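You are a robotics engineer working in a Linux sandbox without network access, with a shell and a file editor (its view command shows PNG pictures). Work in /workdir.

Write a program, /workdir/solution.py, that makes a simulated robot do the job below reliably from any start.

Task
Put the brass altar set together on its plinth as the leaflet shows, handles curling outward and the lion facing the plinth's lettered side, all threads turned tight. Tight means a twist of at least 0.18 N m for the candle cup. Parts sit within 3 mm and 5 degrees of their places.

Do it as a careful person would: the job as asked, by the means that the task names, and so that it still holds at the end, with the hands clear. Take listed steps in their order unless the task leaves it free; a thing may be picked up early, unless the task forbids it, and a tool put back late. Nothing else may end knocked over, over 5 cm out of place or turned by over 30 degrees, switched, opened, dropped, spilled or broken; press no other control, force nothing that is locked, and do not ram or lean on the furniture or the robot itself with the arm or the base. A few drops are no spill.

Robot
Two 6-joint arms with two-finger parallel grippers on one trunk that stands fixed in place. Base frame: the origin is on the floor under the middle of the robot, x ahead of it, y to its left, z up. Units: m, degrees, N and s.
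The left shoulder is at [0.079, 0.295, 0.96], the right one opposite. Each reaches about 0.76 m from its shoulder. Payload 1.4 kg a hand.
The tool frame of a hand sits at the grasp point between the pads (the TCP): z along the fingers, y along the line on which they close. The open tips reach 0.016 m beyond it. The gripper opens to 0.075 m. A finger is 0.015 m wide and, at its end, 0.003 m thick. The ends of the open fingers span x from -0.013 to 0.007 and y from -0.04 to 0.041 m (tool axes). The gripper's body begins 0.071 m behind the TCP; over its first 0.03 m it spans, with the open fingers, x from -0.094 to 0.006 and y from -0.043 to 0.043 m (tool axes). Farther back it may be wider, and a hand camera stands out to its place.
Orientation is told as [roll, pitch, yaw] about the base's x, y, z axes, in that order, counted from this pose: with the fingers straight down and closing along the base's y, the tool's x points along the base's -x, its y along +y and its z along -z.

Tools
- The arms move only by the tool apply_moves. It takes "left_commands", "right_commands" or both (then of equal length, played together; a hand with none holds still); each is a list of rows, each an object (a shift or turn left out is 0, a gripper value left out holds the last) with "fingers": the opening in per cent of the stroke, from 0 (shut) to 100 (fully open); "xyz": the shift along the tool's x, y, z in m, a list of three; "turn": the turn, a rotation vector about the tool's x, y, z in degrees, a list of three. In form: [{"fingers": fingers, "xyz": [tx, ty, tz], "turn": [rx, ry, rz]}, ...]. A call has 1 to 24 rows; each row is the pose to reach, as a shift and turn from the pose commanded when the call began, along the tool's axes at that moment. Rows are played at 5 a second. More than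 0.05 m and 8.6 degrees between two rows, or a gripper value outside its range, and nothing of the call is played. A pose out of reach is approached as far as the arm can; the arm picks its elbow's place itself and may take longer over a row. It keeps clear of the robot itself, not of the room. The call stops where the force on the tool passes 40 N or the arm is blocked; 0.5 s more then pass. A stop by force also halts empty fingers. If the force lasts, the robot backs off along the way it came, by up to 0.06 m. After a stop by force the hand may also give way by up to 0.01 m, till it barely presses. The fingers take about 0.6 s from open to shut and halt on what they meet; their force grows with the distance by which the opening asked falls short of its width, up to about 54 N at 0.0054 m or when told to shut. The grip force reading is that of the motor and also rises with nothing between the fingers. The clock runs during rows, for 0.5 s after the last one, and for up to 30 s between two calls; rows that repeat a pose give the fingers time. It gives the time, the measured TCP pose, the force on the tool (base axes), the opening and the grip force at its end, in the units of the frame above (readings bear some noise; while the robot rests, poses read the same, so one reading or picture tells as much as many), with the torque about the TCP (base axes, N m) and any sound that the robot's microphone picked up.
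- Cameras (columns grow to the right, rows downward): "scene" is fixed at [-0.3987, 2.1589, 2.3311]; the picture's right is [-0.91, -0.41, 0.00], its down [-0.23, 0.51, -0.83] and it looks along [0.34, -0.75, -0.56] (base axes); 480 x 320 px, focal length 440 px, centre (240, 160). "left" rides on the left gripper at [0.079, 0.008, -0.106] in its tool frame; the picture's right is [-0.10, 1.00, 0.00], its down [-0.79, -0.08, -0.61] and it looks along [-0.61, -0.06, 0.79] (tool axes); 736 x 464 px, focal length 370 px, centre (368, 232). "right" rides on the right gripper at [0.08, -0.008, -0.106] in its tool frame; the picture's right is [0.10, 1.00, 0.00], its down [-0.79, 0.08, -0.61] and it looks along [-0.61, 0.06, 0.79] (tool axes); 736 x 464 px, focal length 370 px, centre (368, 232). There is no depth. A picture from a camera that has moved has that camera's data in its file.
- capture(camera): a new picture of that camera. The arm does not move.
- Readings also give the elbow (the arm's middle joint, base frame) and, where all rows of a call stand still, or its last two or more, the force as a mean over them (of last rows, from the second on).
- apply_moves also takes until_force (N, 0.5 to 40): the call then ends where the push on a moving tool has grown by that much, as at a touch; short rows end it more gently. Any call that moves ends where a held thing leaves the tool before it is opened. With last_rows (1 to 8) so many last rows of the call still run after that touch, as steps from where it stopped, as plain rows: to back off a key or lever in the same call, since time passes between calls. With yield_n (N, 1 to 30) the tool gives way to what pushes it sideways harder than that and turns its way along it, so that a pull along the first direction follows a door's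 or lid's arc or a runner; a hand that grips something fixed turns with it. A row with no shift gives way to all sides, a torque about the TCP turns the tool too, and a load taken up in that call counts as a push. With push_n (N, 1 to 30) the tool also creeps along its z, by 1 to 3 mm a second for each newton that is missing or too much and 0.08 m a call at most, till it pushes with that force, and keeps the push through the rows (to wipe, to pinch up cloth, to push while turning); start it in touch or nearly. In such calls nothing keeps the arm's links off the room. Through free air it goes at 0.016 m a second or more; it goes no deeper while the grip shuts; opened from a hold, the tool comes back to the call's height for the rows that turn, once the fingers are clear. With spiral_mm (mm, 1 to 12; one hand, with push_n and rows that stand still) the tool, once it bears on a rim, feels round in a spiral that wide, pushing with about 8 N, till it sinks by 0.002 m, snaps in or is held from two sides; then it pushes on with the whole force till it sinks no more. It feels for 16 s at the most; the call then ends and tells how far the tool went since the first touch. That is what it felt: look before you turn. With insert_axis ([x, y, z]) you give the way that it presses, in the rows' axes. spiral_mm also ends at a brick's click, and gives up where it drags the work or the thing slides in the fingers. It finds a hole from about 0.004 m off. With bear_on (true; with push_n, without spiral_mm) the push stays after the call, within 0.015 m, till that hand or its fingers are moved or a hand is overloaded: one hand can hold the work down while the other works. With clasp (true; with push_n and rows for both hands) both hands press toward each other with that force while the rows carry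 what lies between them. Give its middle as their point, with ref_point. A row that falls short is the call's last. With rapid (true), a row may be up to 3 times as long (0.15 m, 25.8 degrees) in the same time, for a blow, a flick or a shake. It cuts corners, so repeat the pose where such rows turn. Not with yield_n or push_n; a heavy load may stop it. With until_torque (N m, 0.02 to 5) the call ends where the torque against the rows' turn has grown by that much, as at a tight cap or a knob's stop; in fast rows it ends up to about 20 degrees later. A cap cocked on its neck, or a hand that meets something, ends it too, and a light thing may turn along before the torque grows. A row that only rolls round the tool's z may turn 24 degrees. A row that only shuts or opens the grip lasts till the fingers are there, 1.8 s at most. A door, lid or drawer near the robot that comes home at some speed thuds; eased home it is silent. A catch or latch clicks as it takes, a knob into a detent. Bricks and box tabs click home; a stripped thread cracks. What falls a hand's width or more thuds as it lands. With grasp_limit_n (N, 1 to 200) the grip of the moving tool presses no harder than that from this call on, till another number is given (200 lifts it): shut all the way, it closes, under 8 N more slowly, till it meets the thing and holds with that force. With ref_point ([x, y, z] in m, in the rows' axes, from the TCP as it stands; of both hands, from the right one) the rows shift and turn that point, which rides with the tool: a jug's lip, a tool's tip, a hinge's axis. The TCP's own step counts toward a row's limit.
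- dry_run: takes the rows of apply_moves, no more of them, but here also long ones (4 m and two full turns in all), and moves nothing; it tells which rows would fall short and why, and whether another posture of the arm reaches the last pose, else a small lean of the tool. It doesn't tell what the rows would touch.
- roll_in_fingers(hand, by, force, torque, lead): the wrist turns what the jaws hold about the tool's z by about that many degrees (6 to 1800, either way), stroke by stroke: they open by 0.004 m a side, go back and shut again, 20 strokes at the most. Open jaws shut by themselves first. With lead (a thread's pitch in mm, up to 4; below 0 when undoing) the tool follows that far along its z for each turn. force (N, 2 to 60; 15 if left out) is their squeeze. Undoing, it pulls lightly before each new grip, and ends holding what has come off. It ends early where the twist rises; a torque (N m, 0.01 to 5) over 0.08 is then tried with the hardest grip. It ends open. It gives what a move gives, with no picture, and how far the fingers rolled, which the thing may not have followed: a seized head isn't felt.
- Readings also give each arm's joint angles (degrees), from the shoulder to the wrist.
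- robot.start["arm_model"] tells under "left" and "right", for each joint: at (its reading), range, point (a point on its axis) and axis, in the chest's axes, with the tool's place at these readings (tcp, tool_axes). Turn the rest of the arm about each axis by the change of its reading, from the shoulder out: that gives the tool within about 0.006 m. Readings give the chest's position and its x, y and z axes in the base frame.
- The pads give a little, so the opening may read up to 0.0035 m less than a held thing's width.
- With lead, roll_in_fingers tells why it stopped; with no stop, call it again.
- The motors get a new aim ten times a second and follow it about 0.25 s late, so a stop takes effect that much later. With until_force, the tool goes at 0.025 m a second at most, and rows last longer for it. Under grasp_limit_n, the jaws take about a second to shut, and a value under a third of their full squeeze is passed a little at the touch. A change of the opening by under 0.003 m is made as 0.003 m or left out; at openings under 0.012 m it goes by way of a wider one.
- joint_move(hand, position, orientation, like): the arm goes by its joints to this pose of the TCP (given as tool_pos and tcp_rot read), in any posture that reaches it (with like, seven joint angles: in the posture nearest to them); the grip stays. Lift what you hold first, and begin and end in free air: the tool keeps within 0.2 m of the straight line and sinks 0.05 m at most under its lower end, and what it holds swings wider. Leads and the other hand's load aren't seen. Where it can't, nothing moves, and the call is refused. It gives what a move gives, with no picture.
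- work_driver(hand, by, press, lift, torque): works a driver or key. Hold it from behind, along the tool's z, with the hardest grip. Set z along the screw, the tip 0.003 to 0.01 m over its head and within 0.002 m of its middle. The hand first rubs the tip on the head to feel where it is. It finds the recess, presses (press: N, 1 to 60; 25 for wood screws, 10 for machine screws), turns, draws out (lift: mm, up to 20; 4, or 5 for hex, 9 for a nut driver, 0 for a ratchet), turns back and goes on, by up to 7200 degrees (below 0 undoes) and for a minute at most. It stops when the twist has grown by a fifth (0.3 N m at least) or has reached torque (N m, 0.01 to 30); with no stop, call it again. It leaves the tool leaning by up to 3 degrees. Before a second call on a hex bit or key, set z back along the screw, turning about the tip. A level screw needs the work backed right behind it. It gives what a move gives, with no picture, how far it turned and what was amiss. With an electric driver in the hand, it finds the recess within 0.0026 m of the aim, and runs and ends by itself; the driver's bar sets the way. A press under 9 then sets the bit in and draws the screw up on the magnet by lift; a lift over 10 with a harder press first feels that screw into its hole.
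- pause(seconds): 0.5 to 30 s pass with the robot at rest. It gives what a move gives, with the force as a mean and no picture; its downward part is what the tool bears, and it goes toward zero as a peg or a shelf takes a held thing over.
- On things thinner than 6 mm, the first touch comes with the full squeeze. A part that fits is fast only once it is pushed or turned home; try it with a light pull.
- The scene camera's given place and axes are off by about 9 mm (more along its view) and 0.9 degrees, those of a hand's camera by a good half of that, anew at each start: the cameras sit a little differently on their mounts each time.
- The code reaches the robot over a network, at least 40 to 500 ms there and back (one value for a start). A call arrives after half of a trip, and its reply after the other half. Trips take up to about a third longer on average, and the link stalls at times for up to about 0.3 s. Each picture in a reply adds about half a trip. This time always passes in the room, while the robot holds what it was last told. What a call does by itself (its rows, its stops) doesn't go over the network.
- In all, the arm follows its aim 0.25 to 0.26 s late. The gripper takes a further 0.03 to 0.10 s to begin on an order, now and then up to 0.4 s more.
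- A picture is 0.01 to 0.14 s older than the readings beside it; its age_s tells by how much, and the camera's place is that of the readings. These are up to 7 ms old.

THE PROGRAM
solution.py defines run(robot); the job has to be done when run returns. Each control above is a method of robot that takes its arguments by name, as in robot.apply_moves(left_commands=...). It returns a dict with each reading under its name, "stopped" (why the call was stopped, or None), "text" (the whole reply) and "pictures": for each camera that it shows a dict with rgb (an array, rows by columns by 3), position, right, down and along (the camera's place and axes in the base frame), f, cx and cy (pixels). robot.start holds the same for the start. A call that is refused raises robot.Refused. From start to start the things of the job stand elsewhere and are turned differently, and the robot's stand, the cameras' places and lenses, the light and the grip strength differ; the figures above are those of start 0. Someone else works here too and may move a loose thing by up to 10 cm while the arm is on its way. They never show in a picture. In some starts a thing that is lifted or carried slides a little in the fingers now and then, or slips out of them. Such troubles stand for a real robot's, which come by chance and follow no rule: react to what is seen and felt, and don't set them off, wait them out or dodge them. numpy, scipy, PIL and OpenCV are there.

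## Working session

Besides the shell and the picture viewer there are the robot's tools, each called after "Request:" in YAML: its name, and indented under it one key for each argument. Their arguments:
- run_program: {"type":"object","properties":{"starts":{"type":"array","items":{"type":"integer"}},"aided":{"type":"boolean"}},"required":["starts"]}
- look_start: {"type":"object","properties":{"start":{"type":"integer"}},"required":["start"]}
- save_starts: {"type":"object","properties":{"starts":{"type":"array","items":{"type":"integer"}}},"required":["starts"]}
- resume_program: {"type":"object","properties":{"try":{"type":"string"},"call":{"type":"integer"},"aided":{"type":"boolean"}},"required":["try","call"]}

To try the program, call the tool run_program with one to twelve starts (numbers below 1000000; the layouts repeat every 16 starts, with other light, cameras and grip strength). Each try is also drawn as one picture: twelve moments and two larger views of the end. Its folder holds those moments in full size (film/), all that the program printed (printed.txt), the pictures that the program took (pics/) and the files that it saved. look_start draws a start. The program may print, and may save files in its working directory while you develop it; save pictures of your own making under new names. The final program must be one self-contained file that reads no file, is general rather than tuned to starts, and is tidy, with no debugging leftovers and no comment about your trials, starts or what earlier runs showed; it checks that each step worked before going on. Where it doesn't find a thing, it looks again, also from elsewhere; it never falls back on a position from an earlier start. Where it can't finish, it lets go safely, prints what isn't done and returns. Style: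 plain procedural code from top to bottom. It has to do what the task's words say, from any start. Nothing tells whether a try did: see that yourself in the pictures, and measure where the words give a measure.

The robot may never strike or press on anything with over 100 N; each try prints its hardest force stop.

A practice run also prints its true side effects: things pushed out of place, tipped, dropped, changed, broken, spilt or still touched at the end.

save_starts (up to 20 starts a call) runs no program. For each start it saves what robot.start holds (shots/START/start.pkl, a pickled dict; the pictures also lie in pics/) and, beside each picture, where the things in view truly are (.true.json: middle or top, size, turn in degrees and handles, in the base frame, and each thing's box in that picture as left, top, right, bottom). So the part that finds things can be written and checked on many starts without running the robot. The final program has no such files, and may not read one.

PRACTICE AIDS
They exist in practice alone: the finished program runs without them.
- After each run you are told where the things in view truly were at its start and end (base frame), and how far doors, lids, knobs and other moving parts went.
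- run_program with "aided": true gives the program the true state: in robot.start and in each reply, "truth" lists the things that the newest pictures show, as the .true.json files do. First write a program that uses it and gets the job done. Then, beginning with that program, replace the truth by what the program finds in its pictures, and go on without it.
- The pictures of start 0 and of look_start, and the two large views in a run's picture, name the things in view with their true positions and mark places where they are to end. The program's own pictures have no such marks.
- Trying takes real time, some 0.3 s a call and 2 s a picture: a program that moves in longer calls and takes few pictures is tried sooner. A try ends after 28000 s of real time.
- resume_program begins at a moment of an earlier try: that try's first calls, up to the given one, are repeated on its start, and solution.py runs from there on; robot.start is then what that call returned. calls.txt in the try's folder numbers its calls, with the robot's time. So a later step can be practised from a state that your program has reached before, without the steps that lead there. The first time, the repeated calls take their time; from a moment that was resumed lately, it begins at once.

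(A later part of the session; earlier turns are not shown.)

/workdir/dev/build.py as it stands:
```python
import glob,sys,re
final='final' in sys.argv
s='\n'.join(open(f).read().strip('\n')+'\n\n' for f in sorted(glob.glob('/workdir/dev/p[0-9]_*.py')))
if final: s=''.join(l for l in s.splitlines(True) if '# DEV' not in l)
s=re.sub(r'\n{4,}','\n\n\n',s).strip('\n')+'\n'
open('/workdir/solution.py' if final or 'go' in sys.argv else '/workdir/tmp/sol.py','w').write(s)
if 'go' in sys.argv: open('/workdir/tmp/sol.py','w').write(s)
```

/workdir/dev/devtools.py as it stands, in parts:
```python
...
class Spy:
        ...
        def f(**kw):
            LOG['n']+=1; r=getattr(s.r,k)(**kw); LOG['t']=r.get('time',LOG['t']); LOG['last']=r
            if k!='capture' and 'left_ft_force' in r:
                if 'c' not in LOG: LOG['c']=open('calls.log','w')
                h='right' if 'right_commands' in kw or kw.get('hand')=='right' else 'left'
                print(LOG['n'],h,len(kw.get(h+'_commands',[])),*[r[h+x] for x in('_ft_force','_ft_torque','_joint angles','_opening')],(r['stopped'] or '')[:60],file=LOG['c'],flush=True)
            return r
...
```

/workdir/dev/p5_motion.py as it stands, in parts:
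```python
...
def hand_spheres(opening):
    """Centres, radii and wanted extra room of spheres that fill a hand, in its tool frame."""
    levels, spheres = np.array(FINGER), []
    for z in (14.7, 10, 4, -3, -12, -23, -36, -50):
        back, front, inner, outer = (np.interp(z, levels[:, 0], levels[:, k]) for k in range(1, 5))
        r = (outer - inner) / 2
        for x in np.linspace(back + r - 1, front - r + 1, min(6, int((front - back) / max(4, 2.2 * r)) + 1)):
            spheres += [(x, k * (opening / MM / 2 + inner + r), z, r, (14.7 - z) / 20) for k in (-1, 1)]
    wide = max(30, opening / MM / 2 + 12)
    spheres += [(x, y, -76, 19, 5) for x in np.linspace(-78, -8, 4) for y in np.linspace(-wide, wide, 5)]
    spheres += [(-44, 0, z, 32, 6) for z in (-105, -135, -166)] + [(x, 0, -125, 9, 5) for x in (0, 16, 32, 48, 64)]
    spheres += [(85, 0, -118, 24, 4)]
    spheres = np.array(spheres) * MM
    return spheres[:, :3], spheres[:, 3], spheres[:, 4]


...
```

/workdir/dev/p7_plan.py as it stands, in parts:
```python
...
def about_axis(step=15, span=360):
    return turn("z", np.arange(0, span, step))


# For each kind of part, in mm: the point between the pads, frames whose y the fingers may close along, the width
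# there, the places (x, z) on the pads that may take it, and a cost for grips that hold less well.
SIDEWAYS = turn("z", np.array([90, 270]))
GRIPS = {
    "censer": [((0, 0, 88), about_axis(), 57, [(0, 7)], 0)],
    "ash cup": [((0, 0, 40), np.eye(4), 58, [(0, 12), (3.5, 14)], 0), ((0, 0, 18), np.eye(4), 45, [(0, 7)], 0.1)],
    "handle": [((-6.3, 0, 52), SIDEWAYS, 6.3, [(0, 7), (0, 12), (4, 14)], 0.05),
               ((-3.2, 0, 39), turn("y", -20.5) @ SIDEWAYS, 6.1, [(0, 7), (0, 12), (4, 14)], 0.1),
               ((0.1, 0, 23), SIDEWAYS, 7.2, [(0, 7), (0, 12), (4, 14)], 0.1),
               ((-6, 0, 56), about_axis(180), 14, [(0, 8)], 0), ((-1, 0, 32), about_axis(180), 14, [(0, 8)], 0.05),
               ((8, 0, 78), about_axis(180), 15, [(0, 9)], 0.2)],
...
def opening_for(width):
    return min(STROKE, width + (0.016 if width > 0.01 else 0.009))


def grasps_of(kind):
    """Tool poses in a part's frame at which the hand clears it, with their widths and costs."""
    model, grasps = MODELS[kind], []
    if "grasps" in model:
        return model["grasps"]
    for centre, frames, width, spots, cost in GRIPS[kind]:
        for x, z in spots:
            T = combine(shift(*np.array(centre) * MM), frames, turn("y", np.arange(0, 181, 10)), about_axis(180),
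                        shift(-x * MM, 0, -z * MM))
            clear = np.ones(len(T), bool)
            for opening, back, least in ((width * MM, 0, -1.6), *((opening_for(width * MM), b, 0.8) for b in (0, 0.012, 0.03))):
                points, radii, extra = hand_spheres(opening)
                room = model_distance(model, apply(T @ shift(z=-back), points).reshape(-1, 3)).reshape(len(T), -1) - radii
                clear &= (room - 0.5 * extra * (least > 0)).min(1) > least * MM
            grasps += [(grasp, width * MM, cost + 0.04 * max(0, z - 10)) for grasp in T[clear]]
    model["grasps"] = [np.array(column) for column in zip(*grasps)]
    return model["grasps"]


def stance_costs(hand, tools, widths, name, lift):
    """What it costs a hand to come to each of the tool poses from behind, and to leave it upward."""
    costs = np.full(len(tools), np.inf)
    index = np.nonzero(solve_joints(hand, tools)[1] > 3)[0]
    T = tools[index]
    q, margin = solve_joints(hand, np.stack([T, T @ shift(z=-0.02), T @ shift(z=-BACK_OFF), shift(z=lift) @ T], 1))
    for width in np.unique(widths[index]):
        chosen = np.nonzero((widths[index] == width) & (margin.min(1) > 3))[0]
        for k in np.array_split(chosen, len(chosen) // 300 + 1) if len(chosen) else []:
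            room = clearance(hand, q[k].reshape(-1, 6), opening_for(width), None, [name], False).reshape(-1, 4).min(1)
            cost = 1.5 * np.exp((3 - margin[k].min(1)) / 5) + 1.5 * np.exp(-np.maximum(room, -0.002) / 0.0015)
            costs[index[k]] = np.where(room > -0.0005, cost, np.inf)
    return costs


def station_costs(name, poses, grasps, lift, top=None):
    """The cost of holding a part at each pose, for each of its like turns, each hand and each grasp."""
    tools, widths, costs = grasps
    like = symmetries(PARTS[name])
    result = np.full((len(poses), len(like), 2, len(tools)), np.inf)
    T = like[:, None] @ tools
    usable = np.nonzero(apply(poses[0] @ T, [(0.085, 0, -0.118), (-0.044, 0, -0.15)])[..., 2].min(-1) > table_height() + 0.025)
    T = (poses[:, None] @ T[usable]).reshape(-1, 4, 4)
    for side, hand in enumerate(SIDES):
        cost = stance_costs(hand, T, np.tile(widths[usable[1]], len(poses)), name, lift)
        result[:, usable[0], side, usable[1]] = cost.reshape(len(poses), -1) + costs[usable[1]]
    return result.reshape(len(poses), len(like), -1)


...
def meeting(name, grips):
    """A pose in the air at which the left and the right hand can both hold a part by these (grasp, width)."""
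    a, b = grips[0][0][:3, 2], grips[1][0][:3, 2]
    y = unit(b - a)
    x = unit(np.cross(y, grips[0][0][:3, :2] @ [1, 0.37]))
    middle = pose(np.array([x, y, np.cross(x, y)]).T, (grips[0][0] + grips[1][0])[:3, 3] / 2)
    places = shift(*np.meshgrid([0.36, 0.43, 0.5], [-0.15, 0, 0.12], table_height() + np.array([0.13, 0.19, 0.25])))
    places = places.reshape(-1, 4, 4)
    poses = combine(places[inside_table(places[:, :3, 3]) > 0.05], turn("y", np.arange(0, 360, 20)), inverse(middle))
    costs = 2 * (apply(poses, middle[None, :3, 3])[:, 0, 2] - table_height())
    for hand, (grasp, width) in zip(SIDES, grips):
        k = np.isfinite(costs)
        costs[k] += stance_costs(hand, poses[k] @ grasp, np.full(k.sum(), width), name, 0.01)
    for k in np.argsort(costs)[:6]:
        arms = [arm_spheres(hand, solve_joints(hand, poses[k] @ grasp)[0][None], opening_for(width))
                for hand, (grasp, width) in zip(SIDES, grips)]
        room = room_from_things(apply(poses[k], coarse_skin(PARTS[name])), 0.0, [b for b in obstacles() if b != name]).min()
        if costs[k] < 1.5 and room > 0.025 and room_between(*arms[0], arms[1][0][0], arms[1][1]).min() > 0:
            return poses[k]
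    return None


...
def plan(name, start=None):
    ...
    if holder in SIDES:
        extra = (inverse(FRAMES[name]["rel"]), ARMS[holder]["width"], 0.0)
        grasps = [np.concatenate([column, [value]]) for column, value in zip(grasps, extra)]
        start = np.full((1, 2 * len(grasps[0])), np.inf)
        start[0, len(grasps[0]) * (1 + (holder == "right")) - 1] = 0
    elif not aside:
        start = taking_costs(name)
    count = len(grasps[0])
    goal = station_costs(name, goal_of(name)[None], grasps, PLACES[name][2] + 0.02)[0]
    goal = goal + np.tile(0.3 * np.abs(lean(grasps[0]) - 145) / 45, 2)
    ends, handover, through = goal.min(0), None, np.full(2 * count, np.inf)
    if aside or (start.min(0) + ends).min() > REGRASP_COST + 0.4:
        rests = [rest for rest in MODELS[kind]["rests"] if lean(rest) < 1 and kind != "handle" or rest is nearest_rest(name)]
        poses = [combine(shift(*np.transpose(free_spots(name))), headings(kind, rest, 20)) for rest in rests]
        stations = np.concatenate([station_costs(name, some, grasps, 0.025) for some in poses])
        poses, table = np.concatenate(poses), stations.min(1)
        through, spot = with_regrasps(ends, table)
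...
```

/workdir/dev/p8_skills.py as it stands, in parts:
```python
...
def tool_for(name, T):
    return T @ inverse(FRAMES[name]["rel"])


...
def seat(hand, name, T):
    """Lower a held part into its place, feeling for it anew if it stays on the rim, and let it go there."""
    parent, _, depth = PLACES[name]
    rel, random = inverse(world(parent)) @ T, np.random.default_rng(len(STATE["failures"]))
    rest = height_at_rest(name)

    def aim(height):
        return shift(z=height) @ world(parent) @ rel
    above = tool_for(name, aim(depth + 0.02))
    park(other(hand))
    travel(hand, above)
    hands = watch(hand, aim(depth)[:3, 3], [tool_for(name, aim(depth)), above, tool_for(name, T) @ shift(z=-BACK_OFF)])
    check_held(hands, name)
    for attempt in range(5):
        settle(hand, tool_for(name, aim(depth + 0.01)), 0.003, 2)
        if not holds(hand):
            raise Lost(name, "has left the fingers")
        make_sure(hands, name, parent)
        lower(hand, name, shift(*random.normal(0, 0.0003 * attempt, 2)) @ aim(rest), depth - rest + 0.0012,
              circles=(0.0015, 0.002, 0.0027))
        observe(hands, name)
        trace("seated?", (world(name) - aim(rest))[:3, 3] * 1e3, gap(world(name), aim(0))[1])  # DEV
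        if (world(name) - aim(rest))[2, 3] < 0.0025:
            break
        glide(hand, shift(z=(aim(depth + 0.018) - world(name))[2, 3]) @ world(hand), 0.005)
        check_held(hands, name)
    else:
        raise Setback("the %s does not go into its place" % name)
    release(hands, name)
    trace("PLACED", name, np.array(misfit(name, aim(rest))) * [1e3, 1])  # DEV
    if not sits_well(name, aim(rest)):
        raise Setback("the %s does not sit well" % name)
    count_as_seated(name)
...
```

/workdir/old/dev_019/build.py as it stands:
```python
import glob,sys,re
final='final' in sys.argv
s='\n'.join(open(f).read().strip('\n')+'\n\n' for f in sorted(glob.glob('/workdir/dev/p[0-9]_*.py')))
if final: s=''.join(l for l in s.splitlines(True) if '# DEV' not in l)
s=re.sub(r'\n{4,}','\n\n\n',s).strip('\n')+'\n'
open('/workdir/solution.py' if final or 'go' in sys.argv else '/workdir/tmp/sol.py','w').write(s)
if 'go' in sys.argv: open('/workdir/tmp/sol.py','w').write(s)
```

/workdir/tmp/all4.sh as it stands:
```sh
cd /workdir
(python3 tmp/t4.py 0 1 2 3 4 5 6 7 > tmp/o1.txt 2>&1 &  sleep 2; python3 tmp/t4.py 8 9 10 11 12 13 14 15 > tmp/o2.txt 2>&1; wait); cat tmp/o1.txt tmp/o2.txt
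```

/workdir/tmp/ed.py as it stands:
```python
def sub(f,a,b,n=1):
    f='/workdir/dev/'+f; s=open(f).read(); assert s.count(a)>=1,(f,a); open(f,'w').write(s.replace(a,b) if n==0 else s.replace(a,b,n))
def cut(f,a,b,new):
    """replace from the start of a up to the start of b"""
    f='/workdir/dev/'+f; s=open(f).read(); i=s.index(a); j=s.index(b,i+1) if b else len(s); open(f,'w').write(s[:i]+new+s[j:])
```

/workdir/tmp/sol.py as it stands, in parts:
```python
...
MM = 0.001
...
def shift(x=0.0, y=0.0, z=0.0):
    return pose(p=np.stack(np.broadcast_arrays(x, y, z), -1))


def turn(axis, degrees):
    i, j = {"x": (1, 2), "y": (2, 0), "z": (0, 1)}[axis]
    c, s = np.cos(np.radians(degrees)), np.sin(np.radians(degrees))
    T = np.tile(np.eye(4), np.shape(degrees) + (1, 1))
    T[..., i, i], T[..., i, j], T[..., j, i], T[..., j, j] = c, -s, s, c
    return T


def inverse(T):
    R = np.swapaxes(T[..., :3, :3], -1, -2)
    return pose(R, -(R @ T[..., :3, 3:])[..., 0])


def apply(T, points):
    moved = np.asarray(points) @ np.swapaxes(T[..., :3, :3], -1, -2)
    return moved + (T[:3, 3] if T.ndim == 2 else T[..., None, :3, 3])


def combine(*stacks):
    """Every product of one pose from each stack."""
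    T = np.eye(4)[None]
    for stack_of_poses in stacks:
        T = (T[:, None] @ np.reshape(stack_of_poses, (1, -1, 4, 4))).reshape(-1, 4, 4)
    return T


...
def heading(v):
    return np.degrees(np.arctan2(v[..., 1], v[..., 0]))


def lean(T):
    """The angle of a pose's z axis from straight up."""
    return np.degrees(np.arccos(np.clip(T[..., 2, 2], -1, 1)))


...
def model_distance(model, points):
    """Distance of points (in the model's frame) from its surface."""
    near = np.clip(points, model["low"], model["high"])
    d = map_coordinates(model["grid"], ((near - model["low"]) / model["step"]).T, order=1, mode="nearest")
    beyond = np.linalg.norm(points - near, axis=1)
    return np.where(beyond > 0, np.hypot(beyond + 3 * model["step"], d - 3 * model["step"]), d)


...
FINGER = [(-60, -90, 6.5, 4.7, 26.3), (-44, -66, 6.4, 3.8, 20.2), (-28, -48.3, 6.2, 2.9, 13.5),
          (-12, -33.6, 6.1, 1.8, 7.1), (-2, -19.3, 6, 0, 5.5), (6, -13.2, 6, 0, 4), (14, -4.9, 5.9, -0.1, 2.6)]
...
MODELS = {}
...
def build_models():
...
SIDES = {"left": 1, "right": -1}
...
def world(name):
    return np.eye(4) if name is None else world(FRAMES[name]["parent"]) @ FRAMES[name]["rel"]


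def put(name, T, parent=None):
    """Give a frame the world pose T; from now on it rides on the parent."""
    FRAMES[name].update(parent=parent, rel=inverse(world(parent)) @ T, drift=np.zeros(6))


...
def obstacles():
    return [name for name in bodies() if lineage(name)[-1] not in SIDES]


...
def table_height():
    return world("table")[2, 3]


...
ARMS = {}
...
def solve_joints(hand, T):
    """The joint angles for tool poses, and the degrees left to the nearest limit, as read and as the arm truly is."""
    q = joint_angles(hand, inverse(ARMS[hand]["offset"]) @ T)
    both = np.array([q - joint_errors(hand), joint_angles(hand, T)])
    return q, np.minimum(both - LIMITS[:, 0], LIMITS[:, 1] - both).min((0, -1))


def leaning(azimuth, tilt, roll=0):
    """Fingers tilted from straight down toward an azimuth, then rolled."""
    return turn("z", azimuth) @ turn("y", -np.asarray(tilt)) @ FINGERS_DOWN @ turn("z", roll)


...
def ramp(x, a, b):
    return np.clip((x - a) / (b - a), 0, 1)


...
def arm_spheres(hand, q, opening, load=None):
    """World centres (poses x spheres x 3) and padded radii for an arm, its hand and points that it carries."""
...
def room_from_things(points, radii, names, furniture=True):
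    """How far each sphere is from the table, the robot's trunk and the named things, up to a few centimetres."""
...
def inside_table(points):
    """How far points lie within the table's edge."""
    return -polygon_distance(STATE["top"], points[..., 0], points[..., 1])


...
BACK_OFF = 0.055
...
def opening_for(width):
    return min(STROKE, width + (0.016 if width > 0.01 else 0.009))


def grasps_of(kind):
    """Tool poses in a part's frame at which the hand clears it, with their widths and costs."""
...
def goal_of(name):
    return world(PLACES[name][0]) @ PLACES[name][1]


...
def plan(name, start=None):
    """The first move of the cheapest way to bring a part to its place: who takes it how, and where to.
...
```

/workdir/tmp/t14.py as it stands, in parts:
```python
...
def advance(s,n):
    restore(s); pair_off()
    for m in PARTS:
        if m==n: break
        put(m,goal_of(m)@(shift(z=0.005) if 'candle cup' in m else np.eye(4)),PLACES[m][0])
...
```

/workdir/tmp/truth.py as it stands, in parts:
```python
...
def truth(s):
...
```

```bash
cd /workdir/tmp; cat > a.py <<'E'
from t14 import *
import sol
for s,n in ((7,'handle 2'),(7,'handle 1'),(5,'handle 1')):
    advance(s,n); T,W,C=grasps_of('handle'); G=goal_of(n)
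    print(s,n)
    for h in SIDES:
        q,m=solve_joints(h,G@T)
        for k in np.nonzero((m>0)&(W<0.01))[0]:
            o=[]
            for op in (opening_for(W[k]),W[k]+0.005):
                pts,r=arm_spheres(h,q[k][None],op); 
                rooms={b:room_from_things(pts,r,[b],False).min() for b in obstacles() if b!=n}; rooms['table']=room_from_things(pts,r,[]).min()
                b=min(rooms,key=rooms.get); o.append('%s %.1f'%(b,rooms[b]*1e3))
            if rooms[b]>-0.004: print(' ',h[0],'m%.0f w%.1f tilt%.0f'%(m[k],W[k]*1e3,180-lean(G@T[k])),(T[k][:3,3]*1e3).round(),T[k][:3,0].round(1),o)
E
python3 a.py | head -70
```

```text
7 handle 2
  l m10 w6.3 tilt90 [-6. 12. 52.] [-0. -0. -1.] ['ash cup 1.2', 'ash cup 2.7']
  l m8 w6.1 tilt90 [-3. 12. 39.] [ 0.4 -0.  -0.9] ['ash cup 0.4', 'ash cup 2.0']
  r m1 w6.1 tilt90 [-3. 12. 39.] [ 0.4 -0.  -0.9] ['ash cup 0.4', 'ash cup 2.0']
7 handle 1
  l m13 w6.3 tilt90 [ -6. -12.  52.] [ 0.  0. -1.] ['ash cup 1.3', 'ash cup 2.7']
  l m10 w6.1 tilt90 [ -3. -12.  39.] [ 0.4  0.  -0.9] ['ash cup 0.5', 'ash cup 2.1']
  r m28 w6.3 tilt90 [ -6. -12.  52.] [ 0.  0. -1.] ['ash cup 1.3', 'ash cup 2.7']
  r m3 w6.3 tilt100 [ -6. -14.  54.] [ 0.   0.2 -1. ] ['table -0.7', 'table -0.7']
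  r m28 w6.1 tilt90 [ -3. -12.  39.] [ 0.4  0.  -0.9] ['ash cup 0.5', 'ash cup 2.1']
5 handle 1
  l m7 w6.3 tilt90 [ -6. -12.  52.] [ 0.  0. -1.] ['ash cup 1.3', 'handle 2 2.2']
  l m3 w6.1 tilt90 [ -3. -12.  39.] [ 0.4  0.  -0.9] ['ash cup 0.5', 'ash cup 2.1']
  r m22 w6.3 tilt90 [ -6. -12.  52.] [ 0.  0. -1.] ['ash cup 1.3', 'handle 2 2.2']
  r m21 w6.1 tilt90 [ -3. -12.  39.] [ 0.4  0.  -0.9] ['ash cup 0.5', 'ash cup 2.1']
```

```bash
cd /workdir/tmp; cat > a.py <<'E'
from t14 import *
import sol
for s,n in ((5,'handle 1'),(15,'handle 1')):
    advance(s,n); old=sol.meeting; calls=[]
    def m(name,grips):
        r=old(name,grips); calls.append((grips,r is not None)); return r
    sol.meeting=m; plan(n); sol.meeting=old
    print(s,len(calls))
    for g,r in calls[:70:5]:
        print(*['w%.1f %s z%s x%s |'%(w*1e3,(T[:3,3]*1e3).round(),T[:3,2].round(1),T[:3,0].round(1)) for T,w in g],round(np.degrees(np.arccos(g[0][0][:3,2]@g[1][0][:3,2]))),r)
E
python3 a.py | head -70
```

```text
5 61
w7.2 [ 0. 15. 22.] z[-0.  -0.9  0.3] x[-0.  -0.3 -0.9] | w14.0 [ 1. -0. 60.] z[-0.9  0.  -0.5] x[ 0.5 -0.  -0.9] | 100 False
w7.2 [ 0. 14. 19.] z[-0.  -0.9  0.5] x[-0.  -0.5 -0.9] | w14.0 [ 2. -0. 59.] z[-0.9  0.  -0.3] x[ 0.3 -0.  -0.9] | 100 False
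w14.0 [-11.   0.  62.] z[ 0.6  0.  -0.8] x[-0.8  0.  -0.6] | w7.2 [ 0. 15. 22.] z[-0.  -0.9  0.3] x[-0.  -0.3 -0.9] | 105 False
w15.0 [ 0.  0. 82.] z[ 0.9  0.  -0.5] x[-0.5  0.  -0.9] | w6.3 [-6. 13. 46.] z[-0.  -0.8  0.6] x[-0.  -0.6 -0.8] | 109 False
w15.0 [ 1.  0. 84.] z[ 0.8  0.  -0.6] x[-0.6  0.  -0.8] | w6.1 [-3. 15. 38.] z[-0.1 -0.9  0.3] x[ 0.3 -0.3 -0.9] | 107 False
w15.0 [ 0.  0. 82.] z[ 0.9  0.  -0.5] x[-0.5  0.  -0.9] | w6.1 [-4. 14. 40.] z[-0.1 -1.   0.2] x[ 0.3 -0.2 -0.9] | 98 False
w7.2 [ 0. 14. 25.] z[-0.  -1.   0.2] x[-0.  -0.2 -1. ] | w15.0 [16. -0. 82.] z[-0.9  0.  -0.5] x[ 0.5 -0.  -0.9] | 95 False
w15.0 [ 0.  0. 82.] z[ 0.9  0.  -0.5] x[-0.5  0.  -0.9] | w6.1 [-3. 15. 38.] z[-0.1 -0.9  0.3] x[ 0.3 -0.3 -0.9] | 105 False
w6.1 [-1. 13. 33.] z[-0.2 -0.8  0.6] x[ 0.3 -0.6 -0.7] | w15.0 [16. -0. 82.] z[-0.9  0.  -0.5] x[ 0.5 -0.  -0.9] | 96 False
w7.2 [ 0. 12. 21.] z[-0.  -1.   0.2] x[-0.  -0.2 -1. ] | w14.0 [ 1. -0. 60.] z[-0.9  0.  -0.5] x[ 0.5 -0.  -0.9] | 95 False
w14.0 [-12.   0.  61.] z[ 0.8  0.  -0.6] x[-0.6  0.  -0.8] | w7.2 [ 0. 13. 17.] z[-0.  -0.8  0.6] x[-0.  -0.6 -0.8] | 114 False
w15.0 [ 0.  0. 82.] z[ 0.9  0.  -0.5] x[-0.5  0.  -0.9] | w6.1 [-2. 14. 36.] z[-0.2 -0.9  0.5] x[ 0.3 -0.5 -0.8] | 113 False
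w7.2 [ 0. 14. 19.] z[-0.  -0.9  0.5] x[-0.  -0.5 -0.9] | w15.0 [16. -0. 81.] z[-0.9  0.  -0.3] x[ 0.3 -0.  -0.9] | 100 False
15 61
w14.0 [-10.   0.  63.] z[ 0.5  0.  -0.9] x[-0.9  0.  -0.5] | w7.2 [ 0. 15. 22.] z[-0.  -0.9  0.3] x[-0.  -0.3 -0.9] | 107 False
w7.2 [ 0. 13. 17.] z[-0.  -0.8  0.6] x[-0.  -0.6 -0.8] | w14.0 [ 0. -0. 61.] z[-0.8  0.  -0.6] x[ 0.6 -0.  -0.8] | 114 False
w14.0 [-11.   0.  62.] z[ 0.6  0.  -0.8] x[-0.8  0.  -0.6] | w7.2 [ 0. 13. 17.] z[-0.  -0.8  0.6] x[-0.  -0.6 -0.8] | 119 False
w15.0 [ 2.  0. 85.] z[ 0.6  0.  -0.8] x[-0.8  0.  -0.6] | w7.2 [ 0. 15. 22.] z[-0.  -0.9  0.3] x[-0.  -0.3 -0.9] | 105 False
w15.0 [ 2.  0. 85.] z[ 0.6  0.  -0.8] x[-0.8  0.  -0.6] | w6.1 [-2. 14. 36.] z[-0.2 -0.9  0.5] x[ 0.3 -0.5 -0.8] | 118 False
w15.0 [ 1.  0. 84.] z[ 0.8  0.  -0.6] x[-0.6  0.  -0.8] | w7.2 [ 0. 14. 25.] z[-0.  -1.   0.2] x[-0.  -0.2 -1. ] | 96 False
w15.0 [ 1.  0. 84.] z[ 0.8  0.  -0.6] x[-0.6  0.  -0.8] | w7.2 [ 0. 14. 19.] z[-0.  -0.9  0.5] x[-0.  -0.5 -0.9] | 109 False
w15.0 [ 1.  0. 84.] z[ 0.8  0.  -0.6] x[-0.6  0.  -0.8] | w6.1 [-1. 13. 33.] z[-0.2 -0.8  0.6] x[ 0.3 -0.6 -0.7] | 124 False
w6.3 [-6. 14. 48.] z[-0.  -0.9  0.5] x[-0.  -0.5 -0.9] | w15.0 [16. -0. 82.] z[-0.9  0.  -0.5] x[ 0.5 -0.  -0.9] | 104 False
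w6.3 [-6. 14. 48.] z[-0.  -0.9  0.5] x[-0.  -0.5 -0.9] | w15.0 [15. -0. 84.] z[-0.8  0.  -0.6] x[ 0.6 -0.  -0.8] | 109 False
w7.2 [ 0. 14. 19.] z[-0.  -0.9  0.5] x[-0.  -0.5 -0.9] | w15.0 [16. -0. 82.] z[-0.9  0.  -0.5] x[ 0.5 -0.  -0.9] | 104 False
w7.2 [ 0. 14. 19.] z[-0.  -0.9  0.5] x[-0.  -0.5 -0.9] | w15.0 [15. -0. 84.] z[-0.8  0.  -0.6] x[ 0.6 -0.  -0.8] | 109 False
w15.0 [ 1.  0. 84.] z[ 0.8  0.  -0.6] x[-0.6  0.  -0.8] | w7.2 [ 0. 12. 23.] z[-0. -1.  0.] x[-0. -0. -1.] | 90 False
```

```bash
cd /workdir; python3 - <<'E'
import sys; sys.path.insert(0,'tmp')
from ed import *
cut('p7_plan.py','    places = shift(*np.meshgrid([0.36','    for k in np.argsort(costs)[:6]:','''    places = shift(*np.meshgrid([0.34, 0.42, 0.5], [-0.15, 0, 0.12], table_height() + np.array([0.14, 0.21, 0.28])))
    places, slants = places.reshape(-1, 4, 4), np.arange(-50, 51, 25)
    poses = combine(places[inside_table(places[:, :3, 3]) > 0.03], turn("z", slants), turn("x", slants),
                    turn("y", np.arange(0, 360, 20)), inverse(middle))
    costs = 2 * (apply(poses, middle[None, :3, 3])[:, 0, 2] - table_height())
    for hand, (grasp, _) in zip(SIDES, grips):
        margin = solve_joints(hand, poses @ grasp)[1]
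        poses, costs = poses[margin > 6], (costs + 0.3 * ramp(margin, 30, 6))[margin > 6]
    poses, costs = poses[np.argsort(costs)[:150]], np.sort(costs)[:150]
    for hand, (grasp, width) in zip(SIDES, grips):
        k = np.isfinite(costs)
        costs[k] += stance_costs(hand, poses[k] @ grasp, np.full(k.sum(), width), name, 0.01)
''')
sub('p7_plan.py','if costs[k] < 1.5 and room','if costs[k] < 2 and room')
E
cd tmp; cat >> a.py <<'E'
    mv=plan(n); print(mv['cost'],mv['to'],mv['grip']['hand'],mv['pose'][:3,3])
    if 'taker' in mv:
        for g in (mv['grip'],mv['taker']): print(g['hand'],solve_joints(g['hand'],mv['pose']@g['grasp']))
E
time python3 a.py | head -70
```

```text
5 1
w7.2 [ 0. 15. 22.] z[-0.  -0.9  0.3] x[-0.  -0.3 -0.9] | w14.0 [ 1. -0. 60.] z[-0.9  0.  -0.5] x[ 0.5 -0.  -0.9] | 100 True
2.1467947749319074 other hand left [0.43 0.04 0.89]
left (array([ 55.04,  23.05, 129.38, -23.39, 124.52, -80.64]), np.float64(37.583718949594044))
right (array([ 16.96,  52.13,  81.73,  56.86,  31.89, 106.13]), np.float64(11.684607236329413))
15 1
w14.0 [-10.   0.  63.] z[ 0.5  0.  -0.9] x[-0.9  0.  -0.5] | w7.2 [ 0. 15. 22.] z[-0.  -0.9  0.3] x[-0.  -0.3 -0.9] | 107 True
2.114299178807369 other hand right [ 0.35 -0.19  0.86]
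right (array([ 15.51,  11.28, 114.97,  55.23,  59.17, -96.34]), np.float64(21.706350090512032))
left (array([ 45.77,  39.89, 130.07, -63.06,  37.75, -99.59]), np.float64(18.027013565632473))
real	0m14.052s
user	0m11.689s
sys	0m0.478s
```

```bash
cd /workdir; python3 - <<'E'
import sys; sys.path.insert(0,'tmp')
from ed import *
sub('p5_motion.py','spheres += [(85, 0, -118, 24, 4)]','spheres += [(85, y, -118, 17, 3) for y in (-8, 8)]')
sub('p7_plan.py','> table_height() + 0.025)','> table_height() + 0.018)')
sub('p7_plan.py','turn("y", np.arange(0, 181, 10)), about_axis(180),','turn("y", pitches), about_axis(180),')
sub('p7_plan.py','''    for centre, frames, width, spots, cost in GRIPS[kind]:
''','''    pitches = np.arange(0, 181, 5 if kind in ("ash cup", "drip pan", "candle cup", "handle") else 10)
    for centre, frames, width, spots, cost in GRIPS[kind]:
''')
sub('p7_plan.py','''               ((0.1, 0, 23), SIDEWAYS''','''               ((-1.4, 0, 70.7), turn("y", 31.5) @ SIDEWAYS, 6.3, [(0, 12), (4, 14)], 0.3),
               ((0.1, 0, 23), SIDEWAYS''')
sub('p7_plan.py','PLACES[name][2] + 0.02)','PLACES[name][2] + 0.015)')
sub('p8_skills.py','above = tool_for(name, aim(depth + 0.02))','above = tool_for(name, aim(depth + 0.016))')
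sub('p8_skills.py','aim(depth + 0.018) - world','aim(depth + 0.016) - world')
E
time bash tmp/all4.sh
```

```text
0 54 censer: L0.1 w57 49>p50|ash cup: L0.2 w58 35>p35|h1: L2.4 w7 15>o73 R0.4 w14 2>p85|h2: FAIL|lid: L0.1 w20 40>p40|st1: R0.6 w25 40>p40|st2: L0.9 w25 60>p60|pan1: L0.3 w24 41>p40|pan2: L0.3 w24 35>p35|cup1: FAIL|cup2: L0.2 w30 34>p45
1 95 censer: L1.3 w57 70>t70 L0.3 w57 70>p70|ash cup: L0.2 w58 35>p35|h1: L2.3 w7 25>o73 R0.4 w14 3>p85|h2: FAIL|lid: L1.1 w20 10>t10 L0.1 w20 30>p30|st1: R0.6 w25 50>p50|st2: L1.7 w24 71>p70|pan1: L0.3 w24 35>p35|pan2: L0.3 w24 35>p35|cup1: L1.3 w30 31>t31 R0.2 w30 29>p50|cup2: L1.4 w30 31>t31 L0.2 w30 34>p45
2 20 censer: L0.0 w57 40>p40|ash cup: L0.5 w58 50>p50|h1: L2.1 w7 25>o53 R0.1 w14 1>p50|h2: R2.1 w7 30>o61 L0.1 w14 8>p45|lid: L0.0 w20 40>p40|st1: R0.7 w25 60>p60|st2: R1.2 w24 70>p70|pan1: R0.3 w24 36>p35|pan2: R0.6 w24 51>p50|cup1: R0.3 w30 29>p50|cup2: L1.3 w30 26>p80
3 115 FETCH cup2 L1.2 w30 39>t40|censer: L0.0 w57 39>p40|ash cup: L0.2 w58 35>p35|h1: L2.8 w7 40>o55 R0.2 w14 1>p60|h2: L3.7 w6 29>t29 R1.6 w6 1>p90|lid: L0.0 w20 30>p30|st1: R0.5 w25 40>p40|st2: R1.5 w24 80>p80|pan1: R0.3 w24 36>p35|pan2: L0.3 w24 35>p35|cup1: L1.3 w30 31>t31 R0.2 w30 34>p45|cup2: L0.0 w30 35>p35
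4 15 censer: L0.3 w57 40>p40|ash cup: L0.2 w58 35>p35|h1: R2.1 w7 15>o28 L0.2 w14 1>p35|h2: R2.0 w7 5>o45 L0.1 w14 1>p35|lid: L0.4 w20 20>p20|st1: R0.5 w25 40>p40|st2: L0.6 w25 50>p50|pan1: R0.4 w24 45>p45|pan2: FAIL|cup1: R0.2 w30 39>p40|cup2: L0.2 w30 44>p35
5 59 censer: L0.0 w57 40>p40|ash cup: L0.2 w58 35>p35|h1: L2.1 w7 15>o75 R0.2 w14 3>p60|h2: R2.1 w7 15>o31 L0.1 w14 3>p35|lid: L0.1 w20 30>p30|st1: R0.7 w25 60>p60|st2: L1.1 w24 60>p60|pan1: R0.3 w24 35>p35|pan2: R1.5 w24 1>t0 L0.3 w24 35>p35|cup1: R0.2 w30 39>p40|cup2: R1.4 w30 55>t25 L0.0 w30 35>p35
6 43 censer: L1.0 w57 59>t60 L0.0 w57 40>p40|ash cup: L0.2 w58 35>p35|h1: L2.2 w7 29>o28 R0.3 w14 3>p70|h2: L5.4 w6 35>t35 R3.8 w7 20>o33 L1.4 w14 1>p30|lid: L1.1 w20 0>t0 L0.1 w20 30>p30|st1: R0.5 w25 40>p40|st2: L1.5 w24 80>p80|pan1: R0.3 w24 41>p40|pan2: L0.3 w24 40>p40|cup1: L0.8 w30 40>p40|cup2: L0.5 w30 54>p25
7 14 censer: L0.1 w57 50>p50|ash cup: L0.3 w58 45>p45|h1: L2.2 w7 1>o85 R0.3 w14 5>p65|h2: FAIL|lid: L0.1 w20 50>p50|st1: R0.5 w25 40>p40|st2: L1.2 w24 70>p70|pan1: R0.3 w24 41>p40|pan2: L0.3 w24 45>p45|cup1: R0.4 w30 12>p75|cup2: L0.3 w30 5>p75
8 28 censer: L0.0 w57 40>p40|ash cup: L0.2 w58 35>p35|h1: L2.0 w6 6>o45 R0.1 w14 1>p45|h2: L3.0 w6 20>o50 R0.9 w15 1>p65|lid: L0.7 w58 20>p20|st1: R0.5 w16 30>p30|st2: L0.6 w25 50>p50|pan1: L0.3 w24 35>p35|pan2: L0.3 w24 36>p35|cup1: L0.2 w30 29>p50|cup2: L0.8 w30 11>p80
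9 59 censer: L0.3 w57 40>p40|ash cup: L0.2 w58 35>p35|h1: L2.2 w7 30>o40 R0.2 w14 2>p60|h2: L2.3 w6 25>o56 R0.2 w15 2>p55|lid: L1.4 w58 20>p20|st1: R0.3 w16 40>p40|st2: R0.7 w25 60>p60|pan1: R0.3 w24 36>p35|pan2: R0.4 w24 50>p50|cup1: R0.2 w30 34>p45|cup2: L1.3 w30 36>t36 R0.2 w30 25>p55
10 81 FETCH cup2 R1.5 w30 38>t36|censer: L0.2 w57 30>p30|ash cup: L0.2 w58 35>p35|h1: R2.2 w7 1>o47 L0.1 w15 5>p35|h2: R1.6 w6 1>p90|lid: L0.0 w20 30>p30|st1: R0.5 w25 40>p40|st2: R1.3 w24 80>p80|pan1: R0.3 w24 36>p35|pan2: L0.3 w24 35>p35|cup1: R0.7 w30 16>p90|cup2: R0.4 w30 4>p80
11 29 censer: L1.0 w57 59>t60 L0.0 w57 40>p40|ash cup: L0.2 w58 35>p35|h1: R2.0 w7 1>o20 L0.1 w14 3>p30|h2: L3.1 w6 5>t5 R1.6 w6 1>p90|lid: L0.5 w58 30>p30|st1: R0.5 w25 40>p40|st2: L0.7 w25 60>p60|pan1: R0.3 w24 36>p35|pan2: L0.3 w24 40>p40|cup1: L0.3 w30 44>p35|cup2: L0.2 w30 39>p40
12 26 censer: L0.0 w57 40>p40|ash cup: L0.2 w58 35>p35|h1: L2.0 w7 1>o47 R0.0 w14 3>p35|h2: L2.3 w6 5>o49 R0.4 w14 3>p45|lid: L1.1 w20 40>t40 R0.1 w20 50>p50|st1: R0.1 w16 40>p40|st2: R0.7 w25 60>p60|pan1: L0.3 w24 35>p35|pan2: R0.7 w24 51>p50|cup1: R0.3 w30 19>p60|cup2: L0.6 w30 26>p60
13 37 FETCH lid L1.3 w20 50>t50|censer: L1.0 w57 50>t50 L0.0 w57 40>p40|ash cup: L0.2 w58 35>p35|h1: R2.5 w6 25>o50 L0.3 w15 6>p70|h2: R3.3 w7 46>t45 R1.6 w6 1>p90|lid: R1.0 w20 60>t60 L0.0 w20 40>p40|st1: R0.5 w25 40>p40|st2: R1.3 w24 80>p80|pan1: R0.3 w24 41>p40|pan2: L0.3 w24 35>p35|cup1: R0.3 w30 34>p45|cup2: L0.3 w30 19>p60
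14 31 FETCH pan2 L1.7 w24 40>t40|censer: L1.1 w57 59>t60 L0.0 w57 40>p40|ash cup: L0.2 w58 40>p40|h1: L2.2 w7 15>o35 R0.2 w14 2>p65|h2: L4.1 w6 6>t5 R2.6 w7 15>o54 L0.4 w14 2>p20|lid: L1.2 w58 20>p20|st1: R0.5 w25 40>p40|st2: L0.6 w25 40>p40|pan1: L0.3 w24 36>p35|pan2: L0.3 w24 35>p35|cup1: R0.2 w30 24>p55|cup2: L0.3 w30 4>p80
15 73 FETCH cup2 L1.4 w30 38>t37|censer: L0.1 w57 49>p50|ash cup: L0.2 w58 35>p35|h1: R2.1 w7 15>o28 L0.1 w14 2>p35|h2: FAIL|lid: L0.5 w58 30>p30|st1: R0.3 w16 40>p40|st2: L0.8 w25 60>p60|pan1: R0.3 w24 36>p35|pan2: L0.3 w24 35>p35|cup1: R0.3 w30 39>p40|cup2: R0.6 w30 14>p70
real	7m2.176s
user	11m43.655s
sys	0m3.120s
```

```bash
cd /workdir/tmp; cat > a.py <<'E'
from t14 import *
import sol
for s,n in ((0,'handle 2'),(1,'handle 2'),(15,'handle 2'),(7,'handle 2')):
    advance(s,n); G=goal_of(n); print(s,n,G[:3,3],heading(G[:,0]))
    for h in SIDES:
      for zc,xc,a in ((52,-6.3,0),(39,-3.2,-20),(70,-1.4,31)):
        T=combine(shift(xc*MM,0,zc*MM),turn('y',a)@SIDEWAYS,turn('y',np.arange(60,131,10)),about_axis(180),shift(0,0,-0.012))
        q,m=solve_joints(h,G@T); m2=solve_joints(h,shift(z=0.03)@G@T)[1]; m3=solve_joints(h,G@T@shift(z=-BACK_OFF))[1]; o=[]
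        for k in np.nonzero(m>0)[0]:
            pts,r=arm_spheres(h,q[k][None],0.013)
            rooms={b:room_from_things(pts,r,[b],False).min() for b in obstacles() if b!=n}; rooms['table']=room_from_things(pts,r,[]).min()
            b=min(rooms,key=rooms.get); o.append('t%.0f m%.0f,%.0f,%.0f %s%.0f'%(180-lean(G@T[k]),m[k],m2[k],m3[k],b[:3],rooms[b]*1e3))
        if o: print(' ',h[0],zc,' | '.join(o))
E
python3 a.py
```

```text
0 handle 2 [0.58 0.2  0.82] 90.95248225974315
  l 52 t80 m20,27,16 ash2 | t70 m42,48,36 ash2 | t60 m56,59,47 ash2 | t50 m67,70,60 ash2
  l 39 t81 m17,24,12 ash-0 | t71 m39,46,39 ash-2 | t62 m59,59,50 ash-3 | t53 m59,59,56 ash-3
  l 70 t81 m18,25,13 ash11 | t73 m36,43,31 ash11 | t65 m51,53,41 ash11 | t57 m61,64,53 ash11
  r 52 t90 m2,4,27 ash2
  r 39 t90 m11,13,30 ash1 | t81 m14,14,36 ash-0 | t71 m7,4,32 ash-2
1 handle 2 [0.56 0.25 0.82] 90.03835282695454
  l 52 t80 m19,26,14 ash2 | t70 m41,44,31 ash2 | t60 m51,53,41 ash2 | t50 m62,65,55 ash2
  l 39 t81 m15,22,10 ash-0 | t71 m37,44,32 ash-2 | t62 m52,54,43 ash-3 | t53 m63,64,56 ash-3
  l 70 t81 m18,26,13 ash11 | t73 m37,42,29 ash11 | t65 m49,51,39 ash11 | t57 m59,62,52 ash11
15 handle 2 [0.5  0.18 0.82] 90.52171405887141
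  l 52 t80 m13,22,11 ash2 | t70 m32,34,22 ash2 | t60 m40,43,33 ash2 | t50 m50,54,46 ash2
  l 39 t81 m10,18,7 ash-0 | t71 m35,36,26 ash-2 | t62 m44,46,38 ash-3 | t53 m53,53,50 ash-3
  l 70 t81 m10,19,6 ash11 | t73 m27,29,16 ash11 | t65 m34,36,25 ash11 | t57 m43,46,36 ash11
  r 52 t100 m13,15,2 blo-3 | t90 m27,27,22 ash2 | t80 m30,30,25 ash2 | t70 m28,26,31 ash2 | t60 m9,2,21 ash2
  r 39 t99 m11,12,-0 tab-6 | t90 m28,28,23 blo-4 | t81 m34,34,29 ash-0 | t71 m42,42,38 ash-2 | t62 m39,37,48 ash-3 | t53 m29,26,42 ash-3
  r 70 t107 m6,8,-6 ash6 | t99 m21,24,11 ash9 | t90 m26,26,21 ash11 | t81 m15,14,18 ash11
7 handle 2 [0.64 0.12 0.82] 75.16423560390918
  l 52 t90 m10,15,0 ash2 | t80 m29,34,23 ash2 | t70 m49,54,46 ash2 | t60 m63,61,65 ash2 | t50 m49,45,60 ash2
  l 39 t90 m8,12,-2 ash1 | t81 m26,31,19 ash-0 | t71 m45,51,42 ash-2 | t62 m63,61,65 ash-3 | t53 m49,46,60 ash-3
  l 70 t90 m11,17,2 ash11 | t81 m28,34,22 ash11 | t73 m46,51,43 ash11 | t65 m64,62,64 ash11 | t57 m50,47,61 ash11
  r 39 t90 m0,4,20 ash1 | t81 m6,6,26 ash-0
```

```bash
cd /workdir/tmp; cat > a.py <<'E'
from sv import *
build_models(); M=MODELS['handle']; L=np.array(FINGER)*MM
g=M['grid']; cells=np.argwhere((g<=0)&(g>-0.0006))*M['step']+M['low']; print(len(cells))
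inner=np.array([(4.1, 15.1), (3.4, 30.1), (-3.5, 48.2), (-2.3, 63.2), (4.6, 74.5)]); outer=np.array([(-4.1, 15.1),(-2.9, 30.1),(-9.7, 48.3),(-8.6, 65.4),(0.6, 79.9)])
for spot in ((0,12),(3,14)):
  print('spot',spot,'columns: tilt 50..100 (best angle:width)')
  for zc in range(24,70,4):
    xc=(np.interp(zc,inner[:,1],inner[:,0])+np.interp(zc,outer[:,1],outer[:,0]))/2; o=[]
    for tilt in (50,60,70,80,90,100):
        best=(99,0,0)
        for a in range(-24,36,2):
            T=shift(xc*MM,0,zc*MM)@turn('y',a)@leaning(90,tilt)@shift(-spot[0]*MM,0,-spot[1]*MM)
            p=apply(inverse(T),cells); b,f,i=(np.interp(p[:,2],L[:,0],L[:,j]) for j in(1,2,3))
            m=(p[:,0]>b)&(p[:,0]<f)&(p[:,2]<0.016)
            w=(p[m,1]-i[m]).max()+(-p[m,1]-i[m]).max()
            best=min(best,(w*1e3,a,((p[m,1]-i[m]).max()-(-p[m,1]-i[m]).max())*500))
        o.append('%3d:%4.1f(%4.1f)'%(best[1],best[0],best[2]))
    print(zc,'%5.1f'%xc,' '.join(o))
E
python3 a.py
```

```text
11247
spot (0, 12) columns: tilt 50..100 (best angle:width)
24   0.1  14:22.1( 5.8)  12:21.4( 4.8) -10: 9.2( 0.6)  -8: 8.7( 0.5)  -6: 8.4( 0.4)  -2: 7.7( 0.3)
28   0.2  14:22.6( 5.1)  14:22.4( 5.2) -12: 8.6( 0.9) -12: 8.2( 0.7) -10: 7.9( 0.6)  -8: 7.7( 0.6)
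32  -0.5  16:22.6( 5.0)  16:22.6( 4.9) -14: 8.0( 0.8) -16: 7.8( 0.8) -14: 7.5( 0.6) -12: 7.5( 0.5)
36  -2.0  18:23.1( 3.5)  16:23.1( 2.5) -12: 8.6( 0.4) -16: 7.4( 0.2) -20: 6.1(-0.0) -20: 6.2( 0.1)
40  -3.5  20:22.7( 2.0)  20:22.7( 2.0)  -8: 9.5(-0.1) -12: 8.2( 0.1) -14: 7.6( 0.0) -18: 6.5( 0.0)
44  -5.0  22:21.9( 0.3)  22:21.9( 0.3)   0: 9.8(-0.7)  -6: 8.3(-0.3) -10: 8.0(-0.3) -10: 7.7(-0.2)
48  -6.5  26:20.7(-0.9)  26:20.7(-0.9)   8:11.2(-1.2)   0: 8.0(-1.3)  -2: 7.3(-0.9)  -6: 7.4(-0.9)
52  -6.3  30:19.5(-1.1)  30:19.5(-1.2)  24:15.4(-0.3)   6: 8.7(-0.8)   4: 7.3(-0.4)   0: 6.7(-0.5)
56  -6.0  34:18.6(-1.6)  34:18.6(-1.6)  34:16.8(-0.7)  14: 9.2( 0.1)  12: 8.4( 0.2)  10: 7.7( 0.2)
60  -5.8  34:18.9(-3.7)  34:18.9(-3.7)  34:18.8(-3.7)  20: 9.4(-0.2)  16: 9.0(-0.3)  14: 8.6(-0.2)
64  -5.3  34:19.3(-5.7)  34:19.3(-5.7)  34:19.2(-5.7)  34:16.6(-4.4)  24: 8.5(-0.6)  20: 8.6(-0.7)
68  -3.2  34:19.3(-6.2)  34:19.3(-6.2)  34:19.3(-6.2)  34:19.2(-6.1)  34:17.2(-5.1)  30: 7.8(-0.5)
spot (3, 14) columns: tilt 50..100 (best angle:width)
24   0.1  14:22.6( 6.0)  14:22.3( 6.1) -12: 9.0( 0.2) -10: 8.0(-0.1)  -8: 7.7(-0.1)  -2: 7.7( 0.3)
28   0.2  16:22.6( 6.7)  16:22.6( 6.7) -16: 8.0( 0.4) -14: 7.8( 0.4) -12: 7.5( 0.4) -10: 7.4( 0.4)
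32  -0.5  18:23.0( 6.3)  18:22.9( 6.2) -14: 8.4( 0.6) -18: 6.7( 0.3) -20: 6.3( 0.2) -16: 7.0( 0.4)
36  -2.0  20:22.7( 4.8)  20:22.7( 4.8)  -8: 9.1( 1.1) -14: 7.9( 0.4) -18: 6.5( 0.2) -20: 6.0( 0.0)
40  -3.5  22:21.9( 3.2)  22:21.9( 3.2)  -4: 9.2( 0.6)  -8: 8.0( 0.7) -10: 7.7( 0.6) -16: 6.8( 0.2)
44  -5.0  26:20.7( 2.2)  26:20.8( 2.2)   4: 9.7( 0.2)  -4: 7.8( 0.1)  -6: 7.5( 0.2) -10: 7.6(-0.2)
48  -6.5  30:19.5( 0.7)  30:19.5( 0.7)  10:10.4(-0.2)   4: 7.9(-0.6)   0: 6.7(-0.7)  -2: 6.7(-0.6)
52  -6.3  34:18.6( 0.4)  34:18.6( 0.4)  26:13.2( 1.3)  12: 8.7( 0.6)   8: 7.7( 0.2)   4: 6.5( 0.0)
56  -6.0  34:19.0(-1.8)  34:18.9(-1.8)  34:17.3(-0.9)  18: 9.1( 0.8)  14: 8.6( 0.5)  10: 7.7( 0.3)
60  -5.8  34:19.3(-3.9)  34:19.3(-3.9)  34:19.2(-3.9)  30:10.0( 0.2)  20: 8.6( 0.2)  16: 8.4( 0.0)
64  -5.3  34:19.3(-5.7)  34:19.3(-5.7)  34:19.3(-5.7)  34:18.2(-5.1)  30: 7.9(-0.3)  24: 7.9(-0.3)
68  -3.2  34:19.3(-6.2)  34:19.3(-6.2)  34:19.3(-6.2)  34:19.3(-6.2)  34:18.4(-5.7)  34: 7.3(-0.2)
```

```bash
cd /workdir; python3 - <<'E'
import sys; sys.path.insert(0,'tmp')
from ed import *
cut('p7_plan.py','    "handle": [((-6.3, 0, 52)','               ((-6, 0, 56)','''    "handle": [((0.1, 0, 23), SIDEWAYS, None, [(0, 12), (4, 14)], 0.05), ((-2, 0, 36), SIDEWAYS, None, [(0, 12)], 0.1),
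               ((-5, 0, 44), SIDEWAYS, None, [(0, 12)], 0.1), ((-6.3, 0, 52), SIDEWAYS, None, [(0, 12), (4, 14)], 0.05),
''')
sub('p7_plan.py','''# there, the places (x, z) on the pads that may take it, and a cost for grips that hold less well.''','''# there (None for a bent stem), the places (x, z) on the pads that may take it, and a cost for grips that hold less well.''')
sub('p7_plan.py','(0.016 if width > 0.01 else 0.009)','(0.016 if width > 0.012 else 0.008)')
cut('p7_plan.py','def grasps_of(kind):','def stance_costs','''def snug(kind, centre, tools):
    """Tool poses on a bent stem, turned and shifted as the closing fingers align it, and their widths in mm."""
    T = centre @ turn("y", np.arange(-22, 23, 2))[:, None] @ tools
    x, y, z = np.moveaxis(apply(inverse(T), MODELS[kind]["p"]) / MM, -1, 0)
    back, front, inner = (np.interp(z, *np.array(FINGER)[:, [0, k]].T) for k in (1, 2, 3))
    plus, minus = (np.where((x > back) & (x < front) & (z < 16), k * y - inner, 0).max(-1) for k in (1, -1))
    best = (plus + minus).argmin(0), np.arange(len(tools))
    T, widths = T[best] @ shift(y=(plus - minus)[best] / 2 * MM), np.round((plus + minus)[best])
    return T[widths < 10.5], widths[widths < 10.5]


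def grasps_of(kind):
    """Tool poses in a part's frame at which the hand clears it, with their widths and costs."""
    model, grasps = MODELS[kind], []
    if "grasps" in model:
        return model["grasps"]
    pitches = turn("y", np.arange(0, 181, 5 if kind in ("ash cup", "drip pan", "candle cup") else 10))
    for point, frames, nominal, spots, cost in GRIPS[kind]:
        for x, z in spots:
            centre, T = shift(*np.array(point) * MM), combine(frames, pitches, about_axis(180), shift(-x * MM, 0, -z * MM))
            T, widths = (centre @ T, np.full(len(T), nominal)) if nominal else snug(kind, centre, T)
            for width in np.unique(widths):
                some, wide = T[widths == width], opening_for(width * MM)
                for opening, back, least in ((width * MM, 0, -1.6), (wide, 0, 0.8), (wide, 0.012, 0.8), (wide, 0.03, 0.8)):
                    points, radii, extra = hand_spheres(opening)
                    room = model_distance(model, apply(some @ shift(z=-back), points).reshape(-1, 3))
                    some = some[(room.reshape(-1, len(radii)) - radii - 0.5 * extra * (least > 0)).min(1) > least * MM]
                extra = 0.04 * max(0, z - 10) + (0 if nominal else 0.08 * max(0, width - 7))
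                grasps += [(grasp, width * MM, cost + extra) for grasp in some]
    model["grasps"] = [np.array(column) for column in zip(*grasps)]
    return model["grasps"]


''')
E
cd tmp; cat > a.py <<'E'
from t14 import *
def desc(n,m):
    g=m['grip']; a=180-lean(world(n)@g['grasp']); b=180-lean(m['pose']@g['grasp'])
    return ' %s%.1f w%.0f z%.0f %.0f>%s%.0f'%(g['hand'][0].upper(),m['cost'],g['width']*1e3,1e3*g['grasp'][2,3],a,m['to'][0],b)
build_models(); t0=time.time(); T,W,C=grasps_of('handle'); print(time.time()-t0,np.unique(W*1e3,return_counts=True))
for s in (0,1,15,7,3,6):
  for n in ('handle 1','handle 2'):
    advance(s,n); o=n; t0=time.time()
    for it in range(5):
            m=plan(n)
            if not np.isfinite(m['cost']): o+=' FAIL'; break
            o+=desc(n,m)
            if m['to']=='place': break
            if m['to']=='table': put(n,m['pose'],'table')
            else:
                k=m['taker']; put(n,world(k['hand'])@inverse(k['grasp']),k['hand']); ARMS[k['hand']].update({'width':k['width']})
    print(s,o,round(time.time()-t0))
E
python3 a.py
```

```text
0.4490964412689209 (array([ 6.,  7.,  8.,  9., 10., 14., 15.]), array([  2,  38, 188,  41,  25, 152,  61]))
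0 handle 1 L2.4 w8 z22 20>o74 R0.4 w14 z57 2>p80 2
0 handle 2 L3.7 w7 z58 40>t40 L2.0 w9 z59 10>p80 4
1 handle 1 L2.4 w8 z19 30>o60 R0.5 w14 z57 3>p80 2
1 handle 2 L2.9 w8 z38 10>p80 2
15 handle 1 R2.1 w8 z22 20>o31 L0.2 w14 z63 2>p30 3
15 handle 2 FAIL 3
7 handle 1 L2.2 w8 z19 1>o83 R0.3 w14 z59 5>p70 3
7 handle 2 L3.5 w8 z51 10>t10 L1.8 w9 z29 10>p80 5
3 handle 1 L3.1 w8 z17 40>o56 R0.2 w14 z60 1>p60 2
3 handle 2 L3.1 w8 z38 10>p80 2
6 handle 1 L2.3 w8 z27 29>o28 R0.3 w14 z59 3>p70 3
6 handle 2 L3.4 w7 z58 40>t40 R1.8 w9 z29 10>p80 5
```

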